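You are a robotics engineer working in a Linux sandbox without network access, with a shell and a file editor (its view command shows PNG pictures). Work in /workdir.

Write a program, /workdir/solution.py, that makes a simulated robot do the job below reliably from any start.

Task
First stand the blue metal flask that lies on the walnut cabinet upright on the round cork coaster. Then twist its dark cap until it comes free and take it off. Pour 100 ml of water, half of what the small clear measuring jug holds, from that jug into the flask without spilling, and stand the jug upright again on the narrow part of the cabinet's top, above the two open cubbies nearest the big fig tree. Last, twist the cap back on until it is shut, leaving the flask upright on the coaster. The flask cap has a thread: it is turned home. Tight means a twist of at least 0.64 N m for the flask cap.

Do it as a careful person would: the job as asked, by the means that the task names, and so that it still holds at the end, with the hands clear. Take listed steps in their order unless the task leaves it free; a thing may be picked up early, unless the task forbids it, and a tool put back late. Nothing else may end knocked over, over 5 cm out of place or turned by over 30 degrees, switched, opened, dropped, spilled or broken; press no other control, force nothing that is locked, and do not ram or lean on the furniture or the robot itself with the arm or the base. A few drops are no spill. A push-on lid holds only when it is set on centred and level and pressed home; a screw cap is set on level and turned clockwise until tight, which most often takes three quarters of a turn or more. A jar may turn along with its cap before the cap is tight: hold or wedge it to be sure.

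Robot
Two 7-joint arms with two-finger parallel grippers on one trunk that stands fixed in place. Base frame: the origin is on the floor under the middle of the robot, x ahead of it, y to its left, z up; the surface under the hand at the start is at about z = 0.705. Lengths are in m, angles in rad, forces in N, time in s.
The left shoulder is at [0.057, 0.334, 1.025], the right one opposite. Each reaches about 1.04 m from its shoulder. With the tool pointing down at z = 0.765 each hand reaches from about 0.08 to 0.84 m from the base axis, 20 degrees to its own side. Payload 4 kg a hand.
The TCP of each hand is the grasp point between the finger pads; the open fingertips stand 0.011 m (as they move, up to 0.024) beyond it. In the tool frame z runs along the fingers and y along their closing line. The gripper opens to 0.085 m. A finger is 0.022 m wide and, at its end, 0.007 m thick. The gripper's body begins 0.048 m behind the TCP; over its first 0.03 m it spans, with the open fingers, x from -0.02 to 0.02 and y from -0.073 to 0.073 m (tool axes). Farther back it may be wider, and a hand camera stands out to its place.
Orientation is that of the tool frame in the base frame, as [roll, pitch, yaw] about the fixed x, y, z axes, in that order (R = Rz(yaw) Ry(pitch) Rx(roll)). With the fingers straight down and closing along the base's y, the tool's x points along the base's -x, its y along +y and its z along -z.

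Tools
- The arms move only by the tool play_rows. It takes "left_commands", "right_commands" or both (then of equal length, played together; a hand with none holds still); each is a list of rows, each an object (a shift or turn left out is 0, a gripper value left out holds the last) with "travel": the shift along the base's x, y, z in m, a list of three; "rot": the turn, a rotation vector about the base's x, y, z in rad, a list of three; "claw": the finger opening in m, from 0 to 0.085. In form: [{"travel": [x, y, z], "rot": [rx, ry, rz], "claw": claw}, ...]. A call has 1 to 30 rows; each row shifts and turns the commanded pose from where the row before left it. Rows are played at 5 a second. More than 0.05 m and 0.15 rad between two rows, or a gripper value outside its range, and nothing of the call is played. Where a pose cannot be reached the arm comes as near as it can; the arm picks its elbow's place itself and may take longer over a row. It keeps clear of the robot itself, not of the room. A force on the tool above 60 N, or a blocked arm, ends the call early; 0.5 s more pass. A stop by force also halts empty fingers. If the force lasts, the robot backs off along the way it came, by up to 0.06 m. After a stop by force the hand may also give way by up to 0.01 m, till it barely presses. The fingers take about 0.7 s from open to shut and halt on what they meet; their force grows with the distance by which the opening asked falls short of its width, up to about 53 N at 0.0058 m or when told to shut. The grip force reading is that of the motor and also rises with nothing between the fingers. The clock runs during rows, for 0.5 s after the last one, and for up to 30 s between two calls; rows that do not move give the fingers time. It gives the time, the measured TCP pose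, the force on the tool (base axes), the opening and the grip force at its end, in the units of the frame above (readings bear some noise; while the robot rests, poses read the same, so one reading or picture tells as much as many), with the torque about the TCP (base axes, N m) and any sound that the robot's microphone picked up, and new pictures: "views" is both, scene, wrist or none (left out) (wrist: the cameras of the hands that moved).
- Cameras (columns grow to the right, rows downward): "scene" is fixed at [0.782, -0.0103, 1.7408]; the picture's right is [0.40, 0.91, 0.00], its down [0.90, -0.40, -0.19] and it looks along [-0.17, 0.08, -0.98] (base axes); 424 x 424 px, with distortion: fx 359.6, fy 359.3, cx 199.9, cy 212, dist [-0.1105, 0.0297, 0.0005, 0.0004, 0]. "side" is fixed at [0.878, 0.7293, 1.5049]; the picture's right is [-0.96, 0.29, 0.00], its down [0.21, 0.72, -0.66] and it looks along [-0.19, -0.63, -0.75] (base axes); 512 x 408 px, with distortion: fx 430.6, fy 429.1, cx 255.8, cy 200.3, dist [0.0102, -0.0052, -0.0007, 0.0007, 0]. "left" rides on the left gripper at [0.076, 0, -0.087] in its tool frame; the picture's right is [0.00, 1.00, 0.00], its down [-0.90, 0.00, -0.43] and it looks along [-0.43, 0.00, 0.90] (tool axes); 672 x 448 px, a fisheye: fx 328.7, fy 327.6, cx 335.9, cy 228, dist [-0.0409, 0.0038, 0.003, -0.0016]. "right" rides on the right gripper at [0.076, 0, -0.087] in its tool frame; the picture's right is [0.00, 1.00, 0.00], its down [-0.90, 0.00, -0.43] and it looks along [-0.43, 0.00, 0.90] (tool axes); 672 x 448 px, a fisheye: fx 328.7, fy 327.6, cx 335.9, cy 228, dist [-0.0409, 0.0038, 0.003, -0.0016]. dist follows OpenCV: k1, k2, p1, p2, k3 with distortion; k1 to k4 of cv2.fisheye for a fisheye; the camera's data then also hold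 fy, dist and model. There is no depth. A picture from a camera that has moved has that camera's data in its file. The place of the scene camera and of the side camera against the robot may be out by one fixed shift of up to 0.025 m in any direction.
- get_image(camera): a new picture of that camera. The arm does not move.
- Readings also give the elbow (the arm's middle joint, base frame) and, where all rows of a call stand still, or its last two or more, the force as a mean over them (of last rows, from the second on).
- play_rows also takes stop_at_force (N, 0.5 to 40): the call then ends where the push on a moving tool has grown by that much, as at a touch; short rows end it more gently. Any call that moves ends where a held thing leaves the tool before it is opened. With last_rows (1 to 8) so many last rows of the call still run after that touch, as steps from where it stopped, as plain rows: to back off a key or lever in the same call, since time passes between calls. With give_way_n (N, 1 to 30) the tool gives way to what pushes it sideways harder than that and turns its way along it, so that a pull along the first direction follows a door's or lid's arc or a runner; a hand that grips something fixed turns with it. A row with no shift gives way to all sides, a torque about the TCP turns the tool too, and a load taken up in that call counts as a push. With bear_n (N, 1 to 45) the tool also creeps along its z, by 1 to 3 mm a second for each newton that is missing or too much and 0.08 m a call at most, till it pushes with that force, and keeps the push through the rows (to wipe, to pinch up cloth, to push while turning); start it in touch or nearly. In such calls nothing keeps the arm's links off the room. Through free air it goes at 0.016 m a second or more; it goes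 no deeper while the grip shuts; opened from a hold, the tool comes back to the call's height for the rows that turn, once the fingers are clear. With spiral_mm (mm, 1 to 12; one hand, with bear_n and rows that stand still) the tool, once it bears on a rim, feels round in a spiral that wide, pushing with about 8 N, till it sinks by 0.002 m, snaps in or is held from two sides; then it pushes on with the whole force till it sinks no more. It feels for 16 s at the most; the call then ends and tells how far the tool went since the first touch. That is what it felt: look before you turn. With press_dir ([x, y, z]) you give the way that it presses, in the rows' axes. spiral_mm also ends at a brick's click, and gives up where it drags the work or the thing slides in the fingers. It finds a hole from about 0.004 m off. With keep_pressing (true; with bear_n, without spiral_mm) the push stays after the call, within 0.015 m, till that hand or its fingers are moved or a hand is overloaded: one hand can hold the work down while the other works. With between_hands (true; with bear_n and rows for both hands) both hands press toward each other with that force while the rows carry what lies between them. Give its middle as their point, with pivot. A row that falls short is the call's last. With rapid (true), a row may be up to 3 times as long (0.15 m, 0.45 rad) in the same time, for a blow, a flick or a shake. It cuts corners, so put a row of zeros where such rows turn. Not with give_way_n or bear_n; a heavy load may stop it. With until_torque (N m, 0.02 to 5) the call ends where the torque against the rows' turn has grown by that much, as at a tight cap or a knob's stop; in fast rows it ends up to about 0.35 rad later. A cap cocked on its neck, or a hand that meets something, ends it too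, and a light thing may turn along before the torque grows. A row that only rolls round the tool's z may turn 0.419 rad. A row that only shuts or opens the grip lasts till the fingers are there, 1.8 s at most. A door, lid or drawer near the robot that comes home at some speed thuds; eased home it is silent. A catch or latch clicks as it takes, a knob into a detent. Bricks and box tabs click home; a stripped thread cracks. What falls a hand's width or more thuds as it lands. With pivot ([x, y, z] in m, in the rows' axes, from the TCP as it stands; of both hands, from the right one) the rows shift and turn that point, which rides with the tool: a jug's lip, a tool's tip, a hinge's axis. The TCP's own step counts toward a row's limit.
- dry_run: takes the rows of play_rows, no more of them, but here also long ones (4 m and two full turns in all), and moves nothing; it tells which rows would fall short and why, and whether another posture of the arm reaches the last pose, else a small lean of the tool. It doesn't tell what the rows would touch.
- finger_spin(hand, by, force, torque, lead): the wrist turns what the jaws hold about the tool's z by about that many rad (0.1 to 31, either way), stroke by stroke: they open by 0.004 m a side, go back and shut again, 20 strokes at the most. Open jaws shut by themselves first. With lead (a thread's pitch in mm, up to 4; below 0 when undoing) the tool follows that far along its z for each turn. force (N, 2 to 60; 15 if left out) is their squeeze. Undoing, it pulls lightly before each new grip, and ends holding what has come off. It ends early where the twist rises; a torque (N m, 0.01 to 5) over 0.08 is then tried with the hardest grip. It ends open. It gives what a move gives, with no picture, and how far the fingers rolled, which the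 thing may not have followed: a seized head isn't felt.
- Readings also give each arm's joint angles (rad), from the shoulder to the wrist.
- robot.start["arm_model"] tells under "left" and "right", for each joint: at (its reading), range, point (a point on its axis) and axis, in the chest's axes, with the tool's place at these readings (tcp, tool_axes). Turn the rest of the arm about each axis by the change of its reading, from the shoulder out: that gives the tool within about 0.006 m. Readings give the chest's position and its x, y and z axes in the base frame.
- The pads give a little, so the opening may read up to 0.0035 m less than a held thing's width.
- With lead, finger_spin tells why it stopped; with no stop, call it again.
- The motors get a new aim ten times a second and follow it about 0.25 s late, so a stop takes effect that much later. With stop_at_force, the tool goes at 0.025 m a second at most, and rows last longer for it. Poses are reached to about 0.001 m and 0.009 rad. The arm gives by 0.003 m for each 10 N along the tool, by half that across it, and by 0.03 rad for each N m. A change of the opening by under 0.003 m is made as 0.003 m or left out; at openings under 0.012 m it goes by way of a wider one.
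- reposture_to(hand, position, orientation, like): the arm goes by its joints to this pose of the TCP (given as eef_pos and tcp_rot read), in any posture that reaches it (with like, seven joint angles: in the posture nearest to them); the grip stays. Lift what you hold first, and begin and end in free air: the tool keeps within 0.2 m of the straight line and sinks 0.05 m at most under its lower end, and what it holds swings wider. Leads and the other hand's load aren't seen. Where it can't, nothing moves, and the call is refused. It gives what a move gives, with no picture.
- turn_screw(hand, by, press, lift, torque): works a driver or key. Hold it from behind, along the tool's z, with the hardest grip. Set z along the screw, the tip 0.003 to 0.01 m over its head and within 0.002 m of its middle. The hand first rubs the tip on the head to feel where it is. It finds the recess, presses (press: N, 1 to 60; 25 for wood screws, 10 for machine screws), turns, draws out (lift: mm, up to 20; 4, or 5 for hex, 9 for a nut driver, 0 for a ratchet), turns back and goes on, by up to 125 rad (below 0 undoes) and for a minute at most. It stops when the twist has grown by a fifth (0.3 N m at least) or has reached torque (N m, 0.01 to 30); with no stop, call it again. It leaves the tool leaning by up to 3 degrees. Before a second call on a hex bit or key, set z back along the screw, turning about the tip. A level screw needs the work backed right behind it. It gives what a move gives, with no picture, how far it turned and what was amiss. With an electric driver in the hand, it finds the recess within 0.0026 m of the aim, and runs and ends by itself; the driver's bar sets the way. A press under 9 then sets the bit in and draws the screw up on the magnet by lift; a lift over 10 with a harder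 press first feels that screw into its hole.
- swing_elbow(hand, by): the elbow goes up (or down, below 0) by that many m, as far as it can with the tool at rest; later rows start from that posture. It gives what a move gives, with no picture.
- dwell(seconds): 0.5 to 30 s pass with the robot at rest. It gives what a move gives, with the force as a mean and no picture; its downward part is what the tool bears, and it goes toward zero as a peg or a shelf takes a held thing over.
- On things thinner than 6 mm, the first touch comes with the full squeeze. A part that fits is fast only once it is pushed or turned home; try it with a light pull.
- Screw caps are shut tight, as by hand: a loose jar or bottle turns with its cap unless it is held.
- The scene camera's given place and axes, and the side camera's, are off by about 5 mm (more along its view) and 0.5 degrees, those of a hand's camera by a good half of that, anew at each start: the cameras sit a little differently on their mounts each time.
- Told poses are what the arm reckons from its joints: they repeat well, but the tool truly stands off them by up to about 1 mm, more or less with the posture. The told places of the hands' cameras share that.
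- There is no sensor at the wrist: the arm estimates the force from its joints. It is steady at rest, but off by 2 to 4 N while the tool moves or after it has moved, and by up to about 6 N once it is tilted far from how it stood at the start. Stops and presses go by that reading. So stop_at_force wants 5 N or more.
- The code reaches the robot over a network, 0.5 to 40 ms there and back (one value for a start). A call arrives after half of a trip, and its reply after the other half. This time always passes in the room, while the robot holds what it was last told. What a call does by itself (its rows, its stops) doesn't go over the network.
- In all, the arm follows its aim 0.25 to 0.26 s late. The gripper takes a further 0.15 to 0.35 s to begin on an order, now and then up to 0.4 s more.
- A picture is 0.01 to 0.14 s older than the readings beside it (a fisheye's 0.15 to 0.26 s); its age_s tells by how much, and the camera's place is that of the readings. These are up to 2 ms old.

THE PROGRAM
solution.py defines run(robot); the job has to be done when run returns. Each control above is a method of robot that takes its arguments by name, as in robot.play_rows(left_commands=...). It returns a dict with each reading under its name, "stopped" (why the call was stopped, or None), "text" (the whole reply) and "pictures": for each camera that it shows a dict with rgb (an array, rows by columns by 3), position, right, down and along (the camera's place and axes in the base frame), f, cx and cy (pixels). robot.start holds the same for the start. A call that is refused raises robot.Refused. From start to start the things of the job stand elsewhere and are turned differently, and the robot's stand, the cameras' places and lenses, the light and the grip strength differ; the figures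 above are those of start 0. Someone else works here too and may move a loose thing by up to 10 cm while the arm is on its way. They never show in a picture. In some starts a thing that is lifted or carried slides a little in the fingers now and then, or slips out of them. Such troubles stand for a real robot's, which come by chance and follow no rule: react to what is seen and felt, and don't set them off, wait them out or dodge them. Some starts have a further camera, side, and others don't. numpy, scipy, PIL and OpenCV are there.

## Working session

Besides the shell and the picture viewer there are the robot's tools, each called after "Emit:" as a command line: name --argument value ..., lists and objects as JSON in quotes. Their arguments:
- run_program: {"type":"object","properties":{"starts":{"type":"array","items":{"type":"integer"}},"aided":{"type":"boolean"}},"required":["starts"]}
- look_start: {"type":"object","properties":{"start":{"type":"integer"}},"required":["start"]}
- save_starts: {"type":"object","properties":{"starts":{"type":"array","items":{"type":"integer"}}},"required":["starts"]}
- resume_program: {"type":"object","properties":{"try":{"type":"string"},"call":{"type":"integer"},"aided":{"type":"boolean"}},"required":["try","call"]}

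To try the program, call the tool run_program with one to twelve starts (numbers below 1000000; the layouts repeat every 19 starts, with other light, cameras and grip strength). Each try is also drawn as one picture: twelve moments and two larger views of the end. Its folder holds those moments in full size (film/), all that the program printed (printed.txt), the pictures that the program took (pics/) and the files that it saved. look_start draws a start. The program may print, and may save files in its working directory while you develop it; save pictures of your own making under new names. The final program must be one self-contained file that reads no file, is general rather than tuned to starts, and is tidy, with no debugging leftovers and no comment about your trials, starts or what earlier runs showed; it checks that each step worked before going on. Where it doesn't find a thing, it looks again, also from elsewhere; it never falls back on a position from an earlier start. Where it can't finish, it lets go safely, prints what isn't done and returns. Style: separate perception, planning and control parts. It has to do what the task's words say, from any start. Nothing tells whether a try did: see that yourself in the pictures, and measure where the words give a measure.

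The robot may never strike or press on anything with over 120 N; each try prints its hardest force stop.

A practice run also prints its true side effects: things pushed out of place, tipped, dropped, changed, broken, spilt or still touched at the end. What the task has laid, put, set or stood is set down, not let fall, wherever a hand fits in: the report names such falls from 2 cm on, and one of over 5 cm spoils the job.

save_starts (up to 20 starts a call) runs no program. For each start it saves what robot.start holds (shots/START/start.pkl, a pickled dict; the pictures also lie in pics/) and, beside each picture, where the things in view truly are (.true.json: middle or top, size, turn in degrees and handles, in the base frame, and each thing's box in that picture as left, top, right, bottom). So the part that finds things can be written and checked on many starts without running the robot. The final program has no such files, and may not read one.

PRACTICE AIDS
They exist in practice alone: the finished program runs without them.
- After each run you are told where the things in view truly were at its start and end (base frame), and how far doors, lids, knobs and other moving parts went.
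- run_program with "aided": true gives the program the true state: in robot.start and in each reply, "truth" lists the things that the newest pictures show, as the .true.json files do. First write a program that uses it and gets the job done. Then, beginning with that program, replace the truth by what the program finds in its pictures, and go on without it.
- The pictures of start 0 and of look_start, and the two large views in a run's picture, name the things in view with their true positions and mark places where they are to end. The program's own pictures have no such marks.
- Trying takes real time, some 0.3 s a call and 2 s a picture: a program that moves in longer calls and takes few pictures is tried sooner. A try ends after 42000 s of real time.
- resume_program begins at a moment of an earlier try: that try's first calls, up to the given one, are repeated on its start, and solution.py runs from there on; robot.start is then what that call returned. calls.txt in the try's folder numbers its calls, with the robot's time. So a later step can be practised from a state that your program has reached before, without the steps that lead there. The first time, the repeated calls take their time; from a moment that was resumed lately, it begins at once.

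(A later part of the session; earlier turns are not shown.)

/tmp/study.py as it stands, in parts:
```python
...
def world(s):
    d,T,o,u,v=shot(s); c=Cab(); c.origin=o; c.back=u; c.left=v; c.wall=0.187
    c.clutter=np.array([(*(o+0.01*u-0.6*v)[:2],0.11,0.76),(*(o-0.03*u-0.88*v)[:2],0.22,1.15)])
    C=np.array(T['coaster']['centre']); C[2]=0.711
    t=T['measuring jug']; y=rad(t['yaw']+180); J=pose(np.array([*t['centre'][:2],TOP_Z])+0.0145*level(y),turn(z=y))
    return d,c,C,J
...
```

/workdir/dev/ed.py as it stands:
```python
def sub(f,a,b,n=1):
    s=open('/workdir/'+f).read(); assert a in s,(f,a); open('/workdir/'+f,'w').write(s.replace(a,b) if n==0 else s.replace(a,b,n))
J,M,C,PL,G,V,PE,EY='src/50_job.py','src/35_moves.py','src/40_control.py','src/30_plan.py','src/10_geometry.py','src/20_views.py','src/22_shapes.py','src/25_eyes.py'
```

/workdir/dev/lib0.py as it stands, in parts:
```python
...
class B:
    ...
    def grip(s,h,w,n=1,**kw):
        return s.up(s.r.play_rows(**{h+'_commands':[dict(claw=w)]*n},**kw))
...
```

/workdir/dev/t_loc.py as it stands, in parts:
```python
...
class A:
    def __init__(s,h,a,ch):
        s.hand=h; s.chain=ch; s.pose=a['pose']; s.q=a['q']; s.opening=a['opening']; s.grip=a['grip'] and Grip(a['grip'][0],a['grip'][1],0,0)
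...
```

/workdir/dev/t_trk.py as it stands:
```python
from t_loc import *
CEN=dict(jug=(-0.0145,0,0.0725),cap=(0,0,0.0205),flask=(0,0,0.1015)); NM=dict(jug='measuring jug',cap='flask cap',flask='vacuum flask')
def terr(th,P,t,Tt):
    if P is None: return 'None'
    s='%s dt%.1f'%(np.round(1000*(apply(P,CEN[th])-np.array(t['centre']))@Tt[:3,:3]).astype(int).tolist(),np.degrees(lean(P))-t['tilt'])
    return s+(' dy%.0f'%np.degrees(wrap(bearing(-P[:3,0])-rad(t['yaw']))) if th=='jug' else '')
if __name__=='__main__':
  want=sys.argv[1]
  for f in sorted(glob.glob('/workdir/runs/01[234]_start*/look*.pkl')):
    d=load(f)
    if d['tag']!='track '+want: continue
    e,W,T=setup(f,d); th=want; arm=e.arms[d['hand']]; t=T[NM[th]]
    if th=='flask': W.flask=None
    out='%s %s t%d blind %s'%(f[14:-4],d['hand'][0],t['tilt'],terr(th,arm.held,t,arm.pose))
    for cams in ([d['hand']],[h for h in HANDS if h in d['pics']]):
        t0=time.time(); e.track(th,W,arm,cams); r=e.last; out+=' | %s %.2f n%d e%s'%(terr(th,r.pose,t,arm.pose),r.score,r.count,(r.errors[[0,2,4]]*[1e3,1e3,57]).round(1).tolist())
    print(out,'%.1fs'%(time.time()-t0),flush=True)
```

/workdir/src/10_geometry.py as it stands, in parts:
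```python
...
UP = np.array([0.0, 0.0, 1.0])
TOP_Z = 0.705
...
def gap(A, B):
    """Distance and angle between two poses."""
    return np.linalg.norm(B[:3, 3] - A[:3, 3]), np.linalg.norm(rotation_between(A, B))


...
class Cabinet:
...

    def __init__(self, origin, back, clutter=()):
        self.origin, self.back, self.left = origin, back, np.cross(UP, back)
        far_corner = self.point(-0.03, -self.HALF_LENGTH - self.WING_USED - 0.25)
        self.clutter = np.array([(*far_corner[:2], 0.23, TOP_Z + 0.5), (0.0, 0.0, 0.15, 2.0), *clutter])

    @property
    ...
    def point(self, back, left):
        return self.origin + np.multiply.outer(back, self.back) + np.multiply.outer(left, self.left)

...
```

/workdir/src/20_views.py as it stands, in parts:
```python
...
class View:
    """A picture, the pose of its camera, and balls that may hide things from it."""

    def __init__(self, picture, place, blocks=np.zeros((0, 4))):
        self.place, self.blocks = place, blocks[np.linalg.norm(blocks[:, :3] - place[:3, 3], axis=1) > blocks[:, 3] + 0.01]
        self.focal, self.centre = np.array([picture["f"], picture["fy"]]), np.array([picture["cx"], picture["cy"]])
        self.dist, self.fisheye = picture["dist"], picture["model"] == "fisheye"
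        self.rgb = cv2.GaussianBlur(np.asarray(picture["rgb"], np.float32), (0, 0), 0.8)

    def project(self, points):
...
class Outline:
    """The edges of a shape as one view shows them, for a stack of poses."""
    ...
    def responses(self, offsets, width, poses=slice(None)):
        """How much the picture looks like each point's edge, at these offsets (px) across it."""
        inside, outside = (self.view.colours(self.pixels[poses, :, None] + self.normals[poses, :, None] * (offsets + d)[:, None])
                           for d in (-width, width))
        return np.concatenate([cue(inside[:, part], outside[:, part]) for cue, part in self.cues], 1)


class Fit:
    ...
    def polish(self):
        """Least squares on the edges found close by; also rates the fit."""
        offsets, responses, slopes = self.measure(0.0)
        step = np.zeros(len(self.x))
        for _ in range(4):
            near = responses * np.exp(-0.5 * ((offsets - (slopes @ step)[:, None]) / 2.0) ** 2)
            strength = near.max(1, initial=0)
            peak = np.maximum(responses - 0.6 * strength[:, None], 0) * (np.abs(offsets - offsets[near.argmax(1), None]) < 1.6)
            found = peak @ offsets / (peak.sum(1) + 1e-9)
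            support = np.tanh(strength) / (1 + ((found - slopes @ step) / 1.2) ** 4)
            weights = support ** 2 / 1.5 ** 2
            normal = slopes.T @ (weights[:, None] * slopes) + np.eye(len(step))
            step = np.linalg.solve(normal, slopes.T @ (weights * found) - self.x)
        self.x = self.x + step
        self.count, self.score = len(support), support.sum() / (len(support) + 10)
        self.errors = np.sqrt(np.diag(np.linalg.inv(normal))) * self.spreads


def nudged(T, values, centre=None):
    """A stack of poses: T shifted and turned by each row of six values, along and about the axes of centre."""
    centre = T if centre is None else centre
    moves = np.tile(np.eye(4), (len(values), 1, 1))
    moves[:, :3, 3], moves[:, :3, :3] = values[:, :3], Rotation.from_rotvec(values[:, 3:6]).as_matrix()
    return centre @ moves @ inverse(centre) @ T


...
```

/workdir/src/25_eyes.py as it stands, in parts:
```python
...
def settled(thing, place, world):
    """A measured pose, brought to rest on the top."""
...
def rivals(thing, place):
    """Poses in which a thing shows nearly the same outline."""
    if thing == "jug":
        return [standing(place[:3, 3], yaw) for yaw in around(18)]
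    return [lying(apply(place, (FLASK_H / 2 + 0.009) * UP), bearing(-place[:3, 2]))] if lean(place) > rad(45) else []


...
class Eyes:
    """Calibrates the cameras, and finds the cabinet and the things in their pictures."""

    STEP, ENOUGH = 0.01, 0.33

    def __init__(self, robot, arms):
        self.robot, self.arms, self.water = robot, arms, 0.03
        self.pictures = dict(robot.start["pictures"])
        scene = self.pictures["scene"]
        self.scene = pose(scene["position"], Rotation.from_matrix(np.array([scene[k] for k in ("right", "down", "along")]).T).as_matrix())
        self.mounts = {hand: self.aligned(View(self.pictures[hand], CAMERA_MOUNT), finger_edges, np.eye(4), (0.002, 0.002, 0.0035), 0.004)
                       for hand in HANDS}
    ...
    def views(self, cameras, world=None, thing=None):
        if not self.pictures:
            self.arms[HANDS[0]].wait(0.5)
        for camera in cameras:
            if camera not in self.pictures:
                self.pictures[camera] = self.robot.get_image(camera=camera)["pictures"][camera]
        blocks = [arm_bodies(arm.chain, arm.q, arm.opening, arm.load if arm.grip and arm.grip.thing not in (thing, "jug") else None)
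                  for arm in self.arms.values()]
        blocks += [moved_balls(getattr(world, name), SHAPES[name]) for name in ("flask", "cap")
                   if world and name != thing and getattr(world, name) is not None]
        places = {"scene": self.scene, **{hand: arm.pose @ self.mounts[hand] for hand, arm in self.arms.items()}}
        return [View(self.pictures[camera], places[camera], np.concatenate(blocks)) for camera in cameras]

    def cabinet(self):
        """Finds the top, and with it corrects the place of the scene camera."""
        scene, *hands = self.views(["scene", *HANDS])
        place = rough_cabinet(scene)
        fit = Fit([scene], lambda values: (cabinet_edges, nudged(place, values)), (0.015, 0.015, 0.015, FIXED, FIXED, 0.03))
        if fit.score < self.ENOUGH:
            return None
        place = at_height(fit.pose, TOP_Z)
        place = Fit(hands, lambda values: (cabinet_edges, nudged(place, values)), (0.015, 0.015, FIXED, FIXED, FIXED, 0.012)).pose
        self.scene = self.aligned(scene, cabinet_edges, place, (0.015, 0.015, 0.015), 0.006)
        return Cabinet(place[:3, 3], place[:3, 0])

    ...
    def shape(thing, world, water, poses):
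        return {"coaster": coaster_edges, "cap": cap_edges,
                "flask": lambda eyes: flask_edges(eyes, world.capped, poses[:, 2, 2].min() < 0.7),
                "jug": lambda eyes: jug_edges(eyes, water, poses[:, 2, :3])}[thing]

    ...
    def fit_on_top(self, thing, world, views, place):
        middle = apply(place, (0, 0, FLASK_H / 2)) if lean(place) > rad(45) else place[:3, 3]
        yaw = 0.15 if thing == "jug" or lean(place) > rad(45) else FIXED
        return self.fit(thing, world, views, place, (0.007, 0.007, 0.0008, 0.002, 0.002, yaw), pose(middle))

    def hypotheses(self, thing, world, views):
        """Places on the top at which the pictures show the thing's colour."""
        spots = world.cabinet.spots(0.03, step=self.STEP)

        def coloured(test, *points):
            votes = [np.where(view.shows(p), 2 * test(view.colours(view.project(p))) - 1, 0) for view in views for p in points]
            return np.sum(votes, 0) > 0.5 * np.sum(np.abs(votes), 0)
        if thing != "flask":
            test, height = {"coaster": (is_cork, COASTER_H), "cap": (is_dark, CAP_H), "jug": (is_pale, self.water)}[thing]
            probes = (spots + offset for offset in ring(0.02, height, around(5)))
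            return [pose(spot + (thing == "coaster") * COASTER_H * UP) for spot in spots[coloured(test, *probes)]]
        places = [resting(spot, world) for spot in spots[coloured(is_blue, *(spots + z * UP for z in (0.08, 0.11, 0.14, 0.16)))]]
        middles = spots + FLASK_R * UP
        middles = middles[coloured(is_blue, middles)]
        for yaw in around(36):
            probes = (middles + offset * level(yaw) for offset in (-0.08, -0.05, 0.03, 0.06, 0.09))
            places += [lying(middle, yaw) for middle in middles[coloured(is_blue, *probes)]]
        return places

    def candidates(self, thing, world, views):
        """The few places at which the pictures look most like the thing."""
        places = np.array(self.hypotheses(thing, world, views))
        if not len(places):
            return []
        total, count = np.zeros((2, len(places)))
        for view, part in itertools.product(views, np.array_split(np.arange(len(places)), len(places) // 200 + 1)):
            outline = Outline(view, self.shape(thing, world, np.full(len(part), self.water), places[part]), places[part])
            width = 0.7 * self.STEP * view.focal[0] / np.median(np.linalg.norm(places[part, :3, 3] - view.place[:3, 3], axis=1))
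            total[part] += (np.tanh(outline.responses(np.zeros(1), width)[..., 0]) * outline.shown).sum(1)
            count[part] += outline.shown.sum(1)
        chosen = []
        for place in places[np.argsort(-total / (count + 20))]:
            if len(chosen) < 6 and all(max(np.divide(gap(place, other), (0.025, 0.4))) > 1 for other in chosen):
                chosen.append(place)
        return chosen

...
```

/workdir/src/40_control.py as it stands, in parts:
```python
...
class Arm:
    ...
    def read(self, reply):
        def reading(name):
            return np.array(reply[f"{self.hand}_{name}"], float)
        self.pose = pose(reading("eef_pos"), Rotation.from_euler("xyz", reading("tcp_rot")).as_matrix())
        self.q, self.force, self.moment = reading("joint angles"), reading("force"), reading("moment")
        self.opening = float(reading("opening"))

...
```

View /workdir/v/a.png

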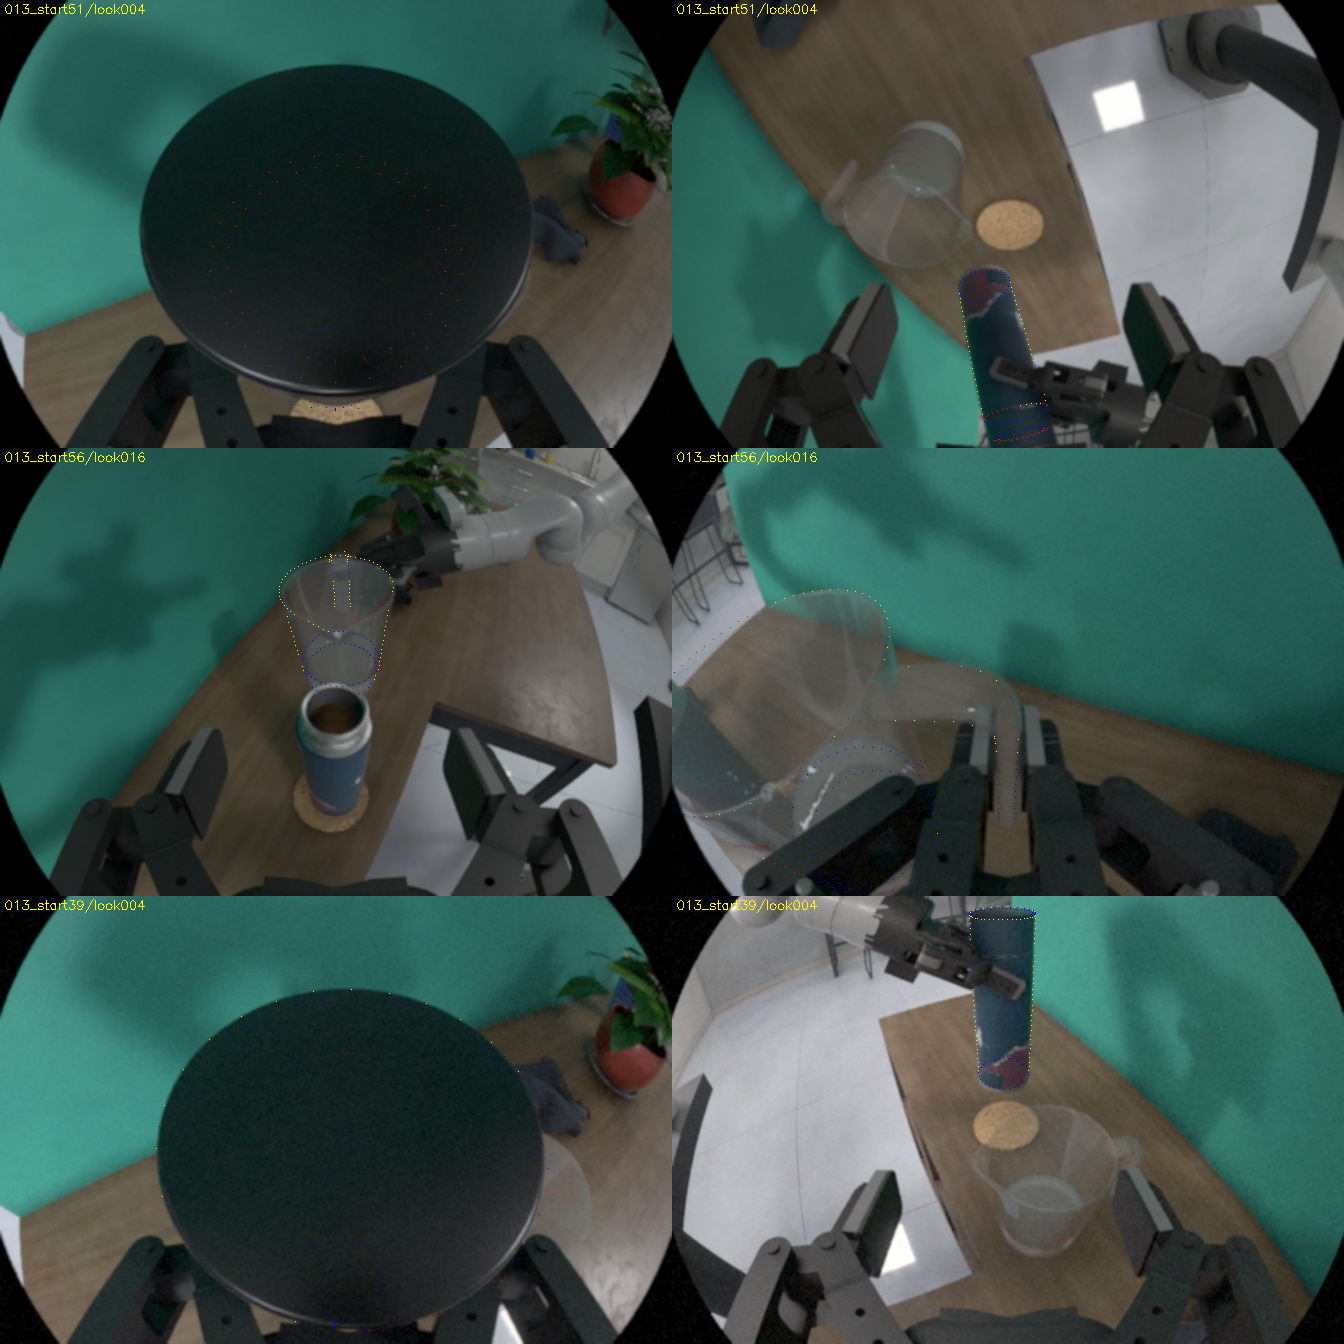

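```bash
cd /workdir/dev && python3 - <<'E'
from ed import *
s=open('/workdir/'+EY).read()
a=s.index('    def candidates(self')
s=s[:a]+'''    def likeliest(self, thing, world, views, places, step):
        """The few of these places, which lie about a step apart, at which the pictures look most like the thing."""
        places, chosen = np.array(places), []
        total, count = np.zeros((2, len(places)))
        for view, first in itertools.product(views, range(0, len(places), 200)):
            part = places[first:first + 200]
            outline = Outline(view, self.shape(thing, world, np.full(len(part), self.water), part), part)
            width = 0.7 * step * view.focal[0] / np.median(np.linalg.norm(part[:, :3, 3] - view.place[:3, 3], axis=1))
            total[first:first + 200] += (np.tanh(outline.responses(np.zeros(1), max(width, 1.5))[..., 0]) * outline.shown).sum(1)
            count[first:first + 200] += outline.shown.sum(1)
        for place in places[np.argsort(-total / (count + 20))]:
            if all(max(np.divide(gap(place, other), (2.5 * step, 40 * step))) > 1 for other in chosen):
                chosen.append(place)
            if len(chosen) == 6:
                break
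        return chosen

    def locate(self, thing, world, camera):
        """Where a thing stands or lies on the top, or None if this camera does not show it well enough."""
        views, known = self.views([camera], world, thing), getattr(world, thing)

        def merit(fit):
            unmoved = known is not None and max(np.divide(gap(fit.pose, known), (0.015, 0.2))) < 1
            return (fit.score + 0.1 * unmoved) * (fit.count >= 35)

        def best_fit(fits, places):
            return max([*fits, *(self.fit_on_top(thing, world, views, place) for place in places)], key=merit, default=None)
        fit = best_fit([], [] if known is None else [known])
        if not fit or merit(fit) < self.SURE:
            fit = best_fit([fit] if fit else [], self.likeliest(thing, world, views, self.hypotheses(thing, world, views), self.STEP))
            fit = fit and best_fit([fit], rivals(thing, fit.pose))
        self.last = fit
        if not fit or merit(fit) < self.ENOUGH:
            return None
        return settled(thing, self.fit_on_top(thing, world, views, settled(thing, fit.pose, world)).pose, world)

    def track(self, thing, world, arm, cameras):
        """The pose of a held thing, which may have slid along the finger pads, or None.

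        The cap is seen from above and shows little of its tilt, so it is taken to slide without turning.
        """
        views, swing = self.views(cameras, world, thing), 0.005 if thing == "cap" else 0.05
        slides = [(0.005 * x, 0, 0.005 * z, 0, swing * a, 0) for x, z, a in itertools.product(range(-6, 7), range(-3, 4), range(-8, 9))]
        places = [arm.held, *self.likeliest(thing, world, views, nudged(arm.held, np.array(slides), arm.pose), 0.005)]
        fits = [self.fit(thing, world, views, place, (0.004, 0.001, 0.004, 0.4 * swing, swing, 0.4 * swing), arm.pose) for place in places]
        self.last = fit = max(fits, key=lambda fit: fit.score + 0.02 * (fit is fits[0]))
        return fit.pose if fit.score > self.FAINT else None
'''
s=s.replace("STEP, ENOUGH = 0.01, 0.33","STEP, FAINT, ENOUGH, SURE = 0.01, 0.33, 0.46, 0.62").replace("if fit.score < self.ENOUGH:\n            return None\n        place = at_height","if fit.score < self.FAINT:\n            return None\n        place = at_height")
s=s.replace('''        spots = world.cabinet.spots(0.03, step=self.STEP)
''','''        spots = world.cabinet.spots(0.03, step=self.STEP)
        x, y, radius, _ = world.cabinet.clutter.T
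        spots = spots[(np.hypot(spots[:, :1] - x, spots[:, 1:2] - y) > radius).all(1)]
''')
open('/workdir/'+EY,'w').write(s)
sub(G,'''    def __init__(self, origin, back, clutter=()):
        self.origin, self.back, self.left = origin, back, np.cross(UP, back)
        far_corner = self.point(-0.03, -self.HALF_LENGTH - self.WING_USED - 0.25)
        self.clutter = np.array([(*far_corner[:2], 0.23, TOP_Z + 0.5), (0.0, 0.0, 0.15, 2.0), *clutter])
''','''    def __init__(self, origin, back):
        self.origin, self.back, self.left = origin, back, np.cross(UP, back)
        plant, cloth = self.point(-0.03, -0.88), self.point(0.01, -0.60)
        # Posts to keep off: the corner with the plant, the cloth before it, and the robot's own trunk.
        self.clutter = np.array([(*plant[:2], 0.23, TOP_Z + 0.5), (*cloth[:2], 0.11, TOP_Z + 0.055), (0.0, 0.0, 0.15, 2.0)])
''')
E
export OMP_NUM_THREADS=1; (python3 t_trk.py jug > /tmp/l1.txt 2>&1 & (python3 t_trk.py cap; python3 t_trk.py flask) > /tmp/l2.txt 2>&1; wait); cat /tmp/l1.txt /tmp/l2.txt | sed 's/ e\[[^]]*\]//g' | cut -c1-190
```

```text
012_start19/look013 r t0 blind [1, -1, -1] dt0.3 dy0 | [-1, -1, 1] dt0.7 dy0 0.46 n147 | [0, -1, 2] dt0.3 dy0 0.40 n252 1.6s
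012_start19/look015 r t2 blind [2, 0, -3] dt-1.8 dy-1 | [1, -1, 2] dt0.2 dy-1 0.46 n117 | [1, -1, 2] dt0.2 dy-1 0.58 n209 1.5s
012_start19/look017 r t3 blind [0, 0, -3] dt-2.6 dy-1 | [0, 0, -2] dt-1.0 dy-1 0.45 n117 | [0, 0, 0] dt-0.4 dy-1 0.45 n252 1.4s
012_start19/look018 r t52 blind [1, 1, -3] dt-2.1 dy-2 | [0, 1, -1] dt0.0 dy-1 0.53 n87 | [0, 0, 1] dt-0.1 dy-1 0.65 n162 1.3s
012_start19/look019 r t2 blind [1, 0, -3] dt-2.0 dy-1 | [0, 0, 0] dt0.4 dy-1 0.45 n117 | [0, 1, 0] dt1.2 dy-1 0.56 n299 1.5s
012_start21/look003 r t2 blind [2, 1, -3] dt-1.7 dy1 | [0, 1, 3] dt-0.2 dy1 0.40 n119 | [0, 0, 3] dt-0.7 dy1 0.43 n220 1.4s
012_start21/look015 r t2 blind [2, 1, -4] dt-1.9 dy1 | [0, 0, -2] dt0.1 dy-0 0.44 n120 | [0, 0, -2] dt0.1 dy0 0.51 n259 1.3s
012_start21/look017 r t5 blind [8, 1, -8] dt-4.8 dy-2 | [0, 0, 1] dt-0.1 dy-1 0.52 n121 | [-1, 0, 0] dt-1.0 dy-1 0.56 n186 1.3s
012_start21/look018 r t53 blind [9, 1, -8] dt-2.9 dy-3 | [-1, 0, 4] dt-1.5 dy-1 0.52 n90 | [0, 0, -1] dt-0.5 dy-1 0.52 n198 1.3s
012_start21/look019 r t5 blind [9, 1, -9] dt-4.8 dy-2 | [1, 0, -1] dt0.1 dy-1 0.50 n119 | [1, 0, -2] dt0.1 dy-1 0.55 n233 1.3s
012_start24/look013 r t2 blind [1, 2, -2] dt-1.9 dy1 | [-1, 2, 0] dt-0.2 dy-0 0.43 n113 | [-1, 2, 4] dt-0.8 dy1 0.53 n225 1.5s
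012_start24/look015 r t2 blind [2, 2, -2] dt-1.8 dy0 | [-1, 1, -1] dt0.0 dy-1 0.47 n108 | [-1, 1, 2] dt-0.3 dy0 0.50 n185 1.4s
012_start24/look016 r t52 blind [3, 2, -2] dt-2.0 dy1 | [0, 1, 1] dt0.1 dy0 0.50 n85 | [0, 1, 2] dt0.0 dy2 0.56 n183 1.3s
012_start24/look017 r t2 blind [2, 2, -2] dt-1.9 dy0 | [0, 1, -1] dt0.1 dy-0 0.44 n109 | [0, 2, 0] dt-0.5 dy0 0.46 n194 1.3s
013_start42/look003 r t19 blind [22, -2, -15] dt-18.7 dy1 | [1, -1, 0] dt0.5 dy0 0.44 n124 | [1, -1, -1] dt0.3 dy1 0.48 n165 1.2s
013_start42/look020 r t2 blind [1, 0, -4] dt-1.8 dy-1 | [-1, 0, -2] dt-0.2 dy0 0.47 n110 | [-1, 0, -2] dt-0.2 dy-0 0.43 n296 1.4s
013_start42/look022 r t3 blind [2, -1, -3] dt-2.7 dy-1 | [0, -1, 0] dt-0.7 dy-1 0.43 n113 | [0, 0, 0] dt0.2 dy-1 0.58 n275 1.4s
013_start42/look023 r t52 blind [6, -2, -4] dt-2.4 dy-3 | [0, -2, 2] dt0.0 dy-1 0.45 n86 | [1, 0, 0] dt-0.5 dy-0 0.64 n171 1.4s
013_start42/look024 r t3 blind [5, -2, -3] dt-2.8 dy-2 | [0, -1, -2] dt0.3 dy-1 0.44 n107 | [0, -2, -3] dt-0.2 dy-1 0.41 n136 1.3s
013_start50/look017 l t2 blind [2, 0, -5] dt-1.8 dy1 | [1, 0, 2] dt0.1 dy2 0.46 n117 | [1, 0, 0] dt-0.3 dy1 0.58 n282 1.5s
013_start50/look019 l t2 blind [2, 0, -5] dt-1.9 dy1 | [1, 0, -2] dt0.1 dy0 0.49 n114 | [1, -1, 0] dt0.3 dy1 0.54 n299 1.4s
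013_start50/look020 l t52 blind [0, 0, -5] dt-2.0 dy2 | [0, -1, 0] dt-0.1 dy0 0.55 n84 | [0, -1, 0] dt-0.2 dy0 0.54 n215 1.5s
013_start50/look021 l t2 blind [1, 0, -5] dt-1.9 dy1 | [0, 0, 4] dt-0.4 dy-0 0.43 n113 | [1, -1, 0] dt-0.1 dy1 0.41 n300 1.5s
013_start53/look014 r t1 blind [-2, 0, 0] dt-0.7 dy1 | [0, 1, 0] dt-0.5 dy1 0.56 n91 | [1, 1, 1] dt-0.5 dy1 0.43 n250 1.4s
013_start53/look016 r t2 blind [1, 0, -5] dt-2.0 dy-2 | [0, 0, -2] dt0.2 dy-0 0.51 n111 | [0, 0, 2] dt0.4 dy-1 0.46 n257 1.4s
013_start53/look018 r t2 blind [2, 0, -5] dt-1.6 dy-1 | [0, 1, 2] dt0.2 dy-1 0.41 n113 | [0, 1, 1] dt1.2 dy0 0.57 n274 1.4s
013_start53/look019 r t52 blind [2, -1, -4] dt-2.0 dy-2 | [0, 0, 0] dt0.4 dy0 0.49 n84 | [0, 0, 0] dt0.4 dy0 0.67 n172 1.4s
013_start53/look020 r t2 blind [2, -1, -5] dt-1.7 dy-1 | [1, 0, -6] dt1.1 dy0 0.39 n112 | [0, 0, -1] dt0.6 dy-0 0.48 n242 1.4s
013_start56/look014 r t3 blind [18, -1, -10] dt-2.4 dy-1 | [1, 0, 0] dt0.3 dy0 0.52 n105 | [-2, -1, 2] dt0.4 dy-1 0.46 n161 1.3s
013_start56/look016 r t3 blind [22, 0, -9] dt-2.7 dy-1 | [2, 0, -1] dt0.6 dy-0 0.35 n103 | [0, 0, 1] dt-0.1 dy-2 0.39 n257 1.3s
013_start56/look017 r t52 blind [22, 0, -9] dt-2.3 dy-3 | [2, 1, -2] dt0.1 dy-1 0.57 n80 | [-1, -2, 3] dt-1.5 dy-1 0.54 n156 1.3s
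013_start56/look018 r t4 blind [22, -1, -10] dt-3.6 dy-2 | [1, -1, 2] dt-0.8 dy-1 0.46 n106 | [1, 0, -2] dt0.2 dy-1 0.44 n289 1.3s
013_start56/look019 r t2 blind [22, 0, -10] dt-1.7 dy-2 | [2, 0, -1] dt0.7 dy-1 0.47 n105 | [0, 0, 2] dt0.2 dy-3 0.46 n256 1.5s
012_start19/look009 l t0 blind [1, 0, -1] dt0.2 | [1, 0, -1] dt0.2 0.50 n69 | [1, 0, -1] dt0.2 0.50 n69 0.6s
012_start19/look021 l t2 blind [1, 0, 0] dt0.4 | [1, 0, 0] dt0.4 0.55 n69 | [1, 0, 0] dt0.4 0.55 n69 0.6s
012_start19/look024 l t0 blind [1, 0, -1] dt0.2 | [1, 0, -1] dt0.2 0.49 n69 | [1, 0, -1] dt0.2 0.49 n69 0.6s
012_start21/look011 l t0 blind [2, 0, -1] dt0.1 | [0, 0, -1] dt1.3 0.62 n48 | [0, 0, -1] dt1.3 0.62 n48 0.4s
012_start21/look021 l t25 blind [9, 1, 2] dt-2.5 | [6, 0, -2] dt-2.5 0.38 n46 | [6, 0, -2] dt-2.5 0.38 n46 0.5s
012_start21/look024 l t6 blind [14, 1, 1] dt-5.9 | [-1, 1, 0] dt-4.2 0.48 n33 | [-1, 1, 0] dt-4.2 0.48 n33 0.5s
012_start24/look009 l t0 blind [2, 0, -2] dt0.2 | [1, 0, 0] dt0.2 0.53 n48 | [1, 0, 0] dt0.2 0.53 n48 0.5s
012_start24/look019 l t22 blind [1, -1, -1] dt0.3 | [0, 0, 0] dt0.3 0.60 n48 | [0, 0, 0] dt0.3 0.60 n48 0.4s
012_start24/look022 l t0 blind [1, -1, -1] dt0.1 | [0, -1, 0] dt0.1 0.56 n48 | [0, -1, 0] dt0.1 0.56 n48 0.5s
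013_start42/look014 l t1 blind [2, 0, 1] dt-0.9 | [0, 0, 1] dt1.4 0.62 n48 | [0, 0, 1] dt1.4 0.62 n48 0.9s
013_start42/look016 l t0 blind [1, 0, 1] dt0.3 | [0, 0, -1] dt2.0 0.68 n48 | [0, 0, -1] dt2.0 0.64 n56 0.9s
013_start42/look028 l t0 blind [1, 0, -2] dt0.1 | [1, 0, 0] dt0.1 0.64 n48 | [1, 0, 0] dt0.0 0.64 n96 0.9s
013_start50/look009 r t0 blind [1, -1, -2] dt0.3 | [0, -1, 0] dt0.3 0.52 n46 | [0, -1, 0] dt0.3 0.52 n46 0.9s
013_start50/look013 r t0 blind [2, 0, -2] dt0.1 | [1, 0, -1] dt0.1 0.64 n46 | [1, 0, -1] dt0.1 0.64 n46 0.8s
013_start50/look025 r t0 blind [0, 0, 0] dt0.1 | [1, 0, -1] dt0.1 0.66 n48 | [1, 0, -1] dt0.1 0.66 n48 0.8s
013_start50/look029 r t0 blind [0, 0, 0] dt0.2 | [1, 0, -1] dt0.2 0.65 n48 | [1, 0, -1] dt0.2 0.65 n48 0.9s
013_start53/look008 l t1 blind [0, 0, -2] dt-0.7 | [0, -1, -1] dt-0.7 0.64 n48 | [0, -1, -1] dt-0.7 0.64 n48 0.8s
013_start53/look010 l t1 blind [1, -1, -2] dt-1.0 | [1, -1, -1] dt-1.0 0.67 n48 | [1, -1, -1] dt-1.0 0.65 n79 0.8s
013_start53/look024 l t0 blind [2, 0, -1] dt0.2 | [0, 0, 0] dt0.2 0.59 n48 | [0, 0, 0] dt0.2 0.60 n61 0.8s
013_start53/look027 l t0 blind [2, 0, -2] dt0.1 | [1, 0, -1] dt0.1 0.62 n48 | [1, 0, -1] dt0.1 0.62 n48 0.8s
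013_start56/look008 l t2 blind [1, 2, -1] dt-1.9 | [1, 2, 0] dt-1.9 0.62 n48 | [1, 2, 0] dt-1.9 0.62 n48 0.8s
013_start56/look010 l t2 blind [1, 0, -1] dt-1.9 | [0, 0, -1] dt-1.9 0.63 n48 | [0, 0, -1] dt-1.9 0.50 n97 0.8s
012_start19/look004 l t0 blind [0, 0, -1] dt0.3 | [0, 0, 0] dt0.3 0.73 n113 | [0, 0, 0] dt0.3 0.71 n175 1.3s
012_start21/look006 l t0 blind [-1, 0, -1] dt0.2 | [-1, 0, 0] dt0.2 0.73 n113 | [-1, 0, 0] dt0.2 0.76 n231 1.3s
012_start24/look004 l t1 blind [2, 0, 0] dt-0.8 | [1, 0, 0] dt-0.6 0.59 n111 | [1, 0, 0] dt-0.5 0.63 n177 1.3s
013_start39/look004 l t0 blind [12, 0, -4] dt0.3 | [0, 1, 0] dt0.6 0.63 n48 | [0, 0, -1] dt0.3 0.68 n166 1.3s
013_start42/look006 l t5 blind [-1, 0, -6] dt-4.8 | [0, 0, 1] dt-0.3 0.56 n112 | [0, 0, 0] dt-0.4 0.54 n216 1.3s
013_start42/look010 l t0 blind [0, 0, -1] dt0.3 | [0, 0, 0] dt0.2 0.50 n108 | [0, 0, -2] dt0.4 0.53 n208 1.3s
013_start47/look004 l t3 blind [-1, 0, -3] dt-2.6 | [0, 0, 2] dt0.2 0.73 n49 | [-1, 0, 0] dt-0.8 0.61 n165 1.2s
013_start48/look004 l t0 blind [-1, 1, 0] dt0.1 | [-1, 1, 0] dt0.1 0.52 n108 | [-1, 1, 0] dt0.2 0.55 n195 1.3s
013_start50/look004 l t0 blind [0, -1, 1] dt0.1 | [0, -1, 0] dt0.3 0.49 n111 | [0, -1, 0] dt0.3 0.60 n228 1.3s
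013_start50/look007 l t0 blind [0, 0, 0] dt0.2 | [-14, 0, 2] dt0.2 0.47 n51 | [0, 0, -1] dt0.3 0.39 n81 1.1s
013_start50/look011 l t0 blind [0, 0, -1] dt0.4 | [5, 0, -2] dt0.6 0.45 n49 | [1, 0, -1] dt0.1 0.50 n165 1.2s
013_start50/look027 l t0 blind [0, 0, 0] dt0.0 | [0, -1, 0] dt0.4 0.39 n50 | [0, -1, 0] dt0.4 0.39 n50 1.0s
013_start51/look004 l t13 blind [-2, 2, -11] dt-12.6 | [-2, 2, 1] dt-1.6 0.22 n111 | [30, 2, -22] dt-0.1 0.53 n63 1.1s
013_start53/look004 l t0 blind [0, 0, 0] dt0.2 | [0, 0, 1] dt0.2 0.53 n110 | [0, 0, 0] dt0.1 0.57 n176 1.4s
013_start56/look004 l t0 blind [1, 2, 1] dt0.2 | [1, 2, 0] dt0.4 0.54 n110 | [0, 2, 0] dt0.5 0.60 n176 1.4s
```

```bash
cd /workdir/dev && python3 - <<'E'
from ed import *
sub(V,'''    def __init__(self, picture, place, blocks=np.zeros((0, 4))):''','''    def __init__(self, picture, place, blocks=np.zeros((0, 4)), shrink=1):''')
sub(V,'''        self.focal, self.centre = np.array([picture["f"], picture["fy"]]), np.array([picture["cx"], picture["cy"]])
''','''        self.focal, self.centre = np.array([[picture["f"], picture["fy"]], [picture["cx"], picture["cy"]]]) / shrink
''')
sub(V,'''(0, 0), 0.8)
''','''(0, 0), 0.8 * shrink)[::shrink, ::shrink].copy()
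''')
sub(V,'''        self.count, self.score = len(support), support.sum() / (len(support) + 10)
''','''        self.count, self.score, self.evidence = len(support), support.sum() / (len(support) + 10), (support - 0.3).sum()
''')
sub(EY,'''        return [View(self.pictures[camera], places[camera], np.concatenate(blocks)) for camera in cameras]
''','''        close = [hand for hand, arm in self.arms.items() if arm.grip and arm.grip.thing == thing != "jug"]
        return [View(self.pictures[c], places[c], np.concatenate(blocks), 3 if c in close else 1) for c in cameras]
''')
sub(EY,"key=lambda fit: fit.score + 0.02 * (fit is fits[0]))","key=lambda fit: fit.evidence + 4 * (fit is fits[0]))")
E
export OMP_NUM_THREADS=1; (python3 t_trk.py jug > /tmp/l1.txt 2>&1 & (python3 t_trk.py cap; python3 t_trk.py flask) > /tmp/l2.txt 2>&1; wait); cat /tmp/l2.txt | sed 's/ e\[[^]]*\]//g' | cut -c1-190;  cat /tmp/l1.txt | sed 's/ e\[[^]]*\]//g' | cut -d'|' -f2,3 | cut -c1-190
```

```text
012_start19/look009 l t0 blind [1, 0, -1] dt0.2 | [1, 1, -1] dt0.2 0.55 n69 | [1, 1, -1] dt0.2 0.55 n69 0.5s
012_start19/look021 l t2 blind [1, 0, 0] dt0.4 | [1, 0, 0] dt0.4 0.59 n69 | [1, 0, 0] dt0.4 0.59 n69 0.6s
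012_start19/look024 l t0 blind [1, 0, -1] dt0.2 | [1, 0, -1] dt0.2 0.52 n69 | [1, 0, -1] dt0.2 0.52 n69 0.5s
012_start21/look011 l t0 blind [2, 0, -1] dt0.1 | [0, 0, 0] dt0.1 0.65 n48 | [0, 0, 0] dt0.1 0.65 n48 0.5s
012_start21/look021 l t25 blind [9, 1, 2] dt-2.5 | [6, 0, -2] dt-2.5 0.46 n47 | [6, 0, -2] dt-2.5 0.46 n47 0.5s
012_start21/look024 l t6 blind [14, 1, 1] dt-5.9 | [-6, 0, 9] dt-3.7 0.45 n41 | [-6, 0, 9] dt-3.7 0.45 n41 0.4s
012_start24/look009 l t0 blind [2, 0, -2] dt0.2 | [1, 0, 0] dt0.2 0.56 n48 | [1, 0, 0] dt0.2 0.56 n48 0.5s
012_start24/look019 l t22 blind [1, -1, -1] dt0.3 | [0, 0, 0] dt0.3 0.67 n48 | [0, 0, 0] dt0.3 0.67 n48 0.4s
012_start24/look022 l t0 blind [1, -1, -1] dt0.1 | [1, -1, 0] dt0.1 0.59 n48 | [1, -1, 0] dt0.1 0.59 n48 0.5s
013_start42/look014 l t1 blind [2, 0, 1] dt-0.9 | [0, 0, 1] dt-0.9 0.62 n48 | [0, 0, 1] dt-0.9 0.62 n48 0.9s
013_start42/look016 l t0 blind [1, 0, 1] dt0.3 | [0, 0, 0] dt0.3 0.69 n48 | [0, 0, 0] dt0.3 0.62 n57 1.0s
013_start42/look028 l t0 blind [1, 0, -2] dt0.1 | [1, 0, -1] dt2.2 0.75 n63 | [1, 0, -1] dt2.2 0.70 n111 0.8s
013_start50/look009 r t0 blind [1, -1, -2] dt0.3 | [1, -1, 0] dt0.3 0.54 n46 | [1, -1, 0] dt0.3 0.54 n46 0.8s
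013_start50/look013 r t0 blind [2, 0, -2] dt0.1 | [1, 0, 0] dt0.1 0.65 n45 | [1, 0, 0] dt0.1 0.65 n45 0.7s
013_start50/look025 r t0 blind [0, 0, 0] dt0.1 | [1, 0, -1] dt0.1 0.68 n48 | [1, 0, -1] dt0.1 0.68 n48 0.7s
013_start50/look029 r t0 blind [0, 0, 0] dt0.2 | [1, 0, -1] dt0.3 0.68 n48 | [1, 0, -1] dt0.3 0.68 n48 0.8s
013_start53/look008 l t1 blind [0, 0, -2] dt-0.7 | [0, 0, -1] dt-0.7 0.68 n48 | [0, 0, -1] dt-0.7 0.68 n48 0.8s
013_start53/look010 l t1 blind [1, -1, -2] dt-1.0 | [1, -1, 0] dt-1.0 0.68 n48 | [1, -1, 0] dt-1.0 0.67 n79 0.7s
013_start53/look024 l t0 blind [2, 0, -1] dt0.2 | [0, -1, 0] dt0.2 0.68 n48 | [0, -1, 0] dt0.2 0.70 n61 0.8s
013_start53/look027 l t0 blind [2, 0, -2] dt0.1 | [1, 0, -1] dt0.1 0.65 n48 | [1, 0, -1] dt0.1 0.65 n48 0.8s
013_start56/look008 l t2 blind [1, 2, -1] dt-1.9 | [1, 2, 0] dt-1.9 0.67 n48 | [1, 2, 0] dt-1.9 0.67 n48 0.8s
013_start56/look010 l t2 blind [1, 0, -1] dt-1.9 | [0, 0, 0] dt-1.9 0.68 n48 | [0, 0, 0] dt0.1 0.51 n99 0.8s
012_start19/look004 l t0 blind [0, 0, -1] dt0.3 | [0, -1, 1] dt0.3 0.80 n113 | [0, 0, 1] dt0.4 0.77 n175 1.2s
012_start21/look006 l t0 blind [-1, 0, -1] dt0.2 | [0, 0, 1] dt0.6 0.78 n113 | [0, -1, 1] dt0.4 0.78 n231 1.2s
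012_start24/look004 l t1 blind [2, 0, 0] dt-0.8 | [1, 0, 1] dt-0.4 0.74 n110 | [1, 0, 0] dt-0.5 0.72 n176 1.1s
013_start39/look004 l t0 blind [12, 0, -4] dt0.3 | [-1, 1, -1] dt0.8 0.70 n49 | [0, 0, -2] dt0.3 0.71 n166 1.2s
013_start42/look006 l t5 blind [-1, 0, -6] dt-4.8 | [0, 0, 0] dt-0.4 0.70 n111 | [0, 0, -1] dt-0.9 0.67 n215 1.1s
013_start42/look010 l t0 blind [0, 0, -1] dt0.3 | [0, 0, 0] dt0.1 0.67 n108 | [0, 0, -2] dt0.5 0.64 n209 1.2s
013_start47/look004 l t3 blind [-1, 0, -3] dt-2.6 | [0, -1, 0] dt-0.9 0.79 n111 | [-2, 0, 0] dt-0.4 0.68 n164 1.1s
013_start48/look004 l t0 blind [-1, 1, 0] dt0.1 | [-1, 1, 0] dt0.1 0.62 n108 | [-1, 1, 0] dt0.4 0.62 n196 1.0s
013_start50/look004 l t0 blind [0, -1, 1] dt0.1 | [0, -1, 0] dt0.4 0.68 n109 | [0, -1, 0] dt0.4 0.70 n226 1.1s
013_start50/look007 l t0 blind [0, 0, 0] dt0.2 | [0, 0, 0] dt0.7 0.61 n46 | [-1, 0, 0] dt0.3 0.48 n78 1.0s
013_start50/look011 l t0 blind [0, 0, -1] dt0.4 | [0, 0, -1] dt0.1 0.60 n46 | [1, 0, -1] dt0.2 0.56 n163 1.0s
013_start50/look027 l t0 blind [0, 0, 0] dt0.0 | [0, -1, 0] dt0.5 0.56 n47 | [0, -1, 0] dt0.5 0.56 n47 0.9s
013_start51/look004 l t13 blind [-2, 2, -11] dt-12.6 | [-18, 2, 11] dt0.1 0.50 n111 | [31, 2, -22] dt-0.6 0.53 n66 1.0s
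013_start53/look004 l t0 blind [0, 0, 0] dt0.2 | [0, 0, 0] dt0.1 0.70 n110 | [0, 0, 0] dt0.2 0.68 n176 1.0s
013_start56/look004 l t0 blind [1, 2, 1] dt0.2 | [0, 2, 0] dt0.5 0.70 n108 | [0, 2, 0] dt0.6 0.71 n174 1.1s
 [-1, -1, 1] dt0.7 dy0 0.46 n147 | [-1, -1, 1] dt0.8 dy0 0.42 n254 1.5s
 [1, -1, 2] dt0.2 dy-1 0.46 n117 | [1, -1, 2] dt0.2 dy-1 0.56 n211 1.3s
 [0, 0, -2] dt-1.0 dy-1 0.45 n117 | [0, 0, 0] dt-0.4 dy-1 0.45 n252 1.4s
 [0, 1, -1] dt0.0 dy-1 0.53 n87 | [0, 0, 1] dt-0.1 dy-1 0.65 n162 1.3s
 [0, 0, 0] dt0.4 dy-1 0.45 n117 | [0, 1, 0] dt1.2 dy-1 0.56 n299 1.4s
 [0, 1, 3] dt-0.2 dy1 0.40 n119 | [0, 0, 3] dt-0.7 dy1 0.43 n220 1.3s
 [0, 0, -2] dt0.1 dy-0 0.44 n120 | [0, 0, -2] dt0.1 dy0 0.51 n259 1.4s
 [0, 0, 1] dt-0.1 dy-1 0.52 n121 | [-1, 0, 0] dt-1.0 dy-1 0.56 n186 1.3s
 [-1, 0, 2] dt-0.8 dy-1 0.48 n89 | [0, 0, -1] dt-0.5 dy-1 0.52 n198 1.2s
 [1, 0, -1] dt0.1 dy-1 0.50 n119 | [1, 0, -2] dt0.1 dy-1 0.55 n233 1.4s
 [-1, 2, 0] dt-0.2 dy-0 0.43 n113 | [-1, 2, 4] dt-0.8 dy1 0.53 n225 1.5s
 [-1, 1, -1] dt0.0 dy-1 0.47 n108 | [-1, 1, 2] dt-0.3 dy0 0.50 n185 1.4s
 [0, 1, 1] dt0.1 dy0 0.50 n85 | [0, 1, 2] dt0.0 dy2 0.56 n183 1.4s
 [0, 1, -1] dt0.1 dy-0 0.44 n109 | [0, 2, 0] dt-0.5 dy0 0.46 n194 1.3s
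 [1, -1, 0] dt0.5 dy0 0.44 n124 | [1, -1, -1] dt0.3 dy1 0.48 n165 1.2s
 [-1, 0, -2] dt-0.2 dy0 0.47 n110 | [-1, 0, -2] dt-0.2 dy-0 0.43 n296 1.3s
 [0, -1, 0] dt-0.7 dy-1 0.43 n113 | [0, 0, 0] dt0.2 dy-1 0.58 n275 1.4s
 [0, -2, 2] dt0.3 dy-1 0.43 n85 | [1, 0, 0] dt-0.5 dy-0 0.64 n171 1.5s
 [0, -1, -2] dt0.3 dy-1 0.44 n107 | [0, -2, -3] dt-0.2 dy-1 0.41 n136 1.4s
 [1, 0, 2] dt0.1 dy2 0.46 n117 | [1, 0, 0] dt-0.3 dy1 0.58 n282 1.4s
 [1, 0, -2] dt0.1 dy0 0.49 n114 | [1, 0, -1] dt0.1 dy0 0.56 n302 1.3s
 [0, -1, 0] dt-0.1 dy0 0.55 n84 | [0, -1, 0] dt-0.2 dy0 0.54 n215 1.4s
 [1, 0, -5] dt-0.0 dy-0 0.40 n112 | [1, -1, 0] dt-0.1 dy1 0.41 n300 1.5s
 [0, 1, 0] dt-0.5 dy1 0.56 n91 | [1, 1, 1] dt-0.5 dy1 0.43 n250 1.4s
 [0, 0, -2] dt0.2 dy-0 0.51 n111 | [0, 0, 2] dt0.4 dy-1 0.46 n257 1.4s
 [0, 1, 2] dt0.2 dy-1 0.41 n113 | [0, 1, 1] dt1.2 dy0 0.57 n274 1.3s
 [0, 0, 0] dt0.4 dy0 0.49 n84 | [0, 0, 0] dt0.4 dy0 0.67 n172 1.4s
 [1, 0, -6] dt1.1 dy0 0.39 n112 | [0, 0, -1] dt0.6 dy-0 0.48 n242 1.3s
 [1, 0, 0] dt0.3 dy0 0.52 n105 | [-2, -1, 2] dt0.4 dy-1 0.46 n161 1.3s
 [2, 0, -1] dt0.6 dy-0 0.35 n103 | [0, 0, 1] dt-0.1 dy-2 0.39 n257 1.4s
 [2, 1, -2] dt0.1 dy-1 0.57 n80 | [-1, -2, 3] dt-1.5 dy-1 0.54 n156 1.2s
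 [1, -1, 2] dt-0.8 dy-1 0.46 n106 | [1, 0, -2] dt0.2 dy-1 0.44 n289 1.4s
 [2, 0, -1] dt0.7 dy-1 0.47 n105 | [0, 0, 2] dt0.2 dy-3 0.46 n256 1.3s
```

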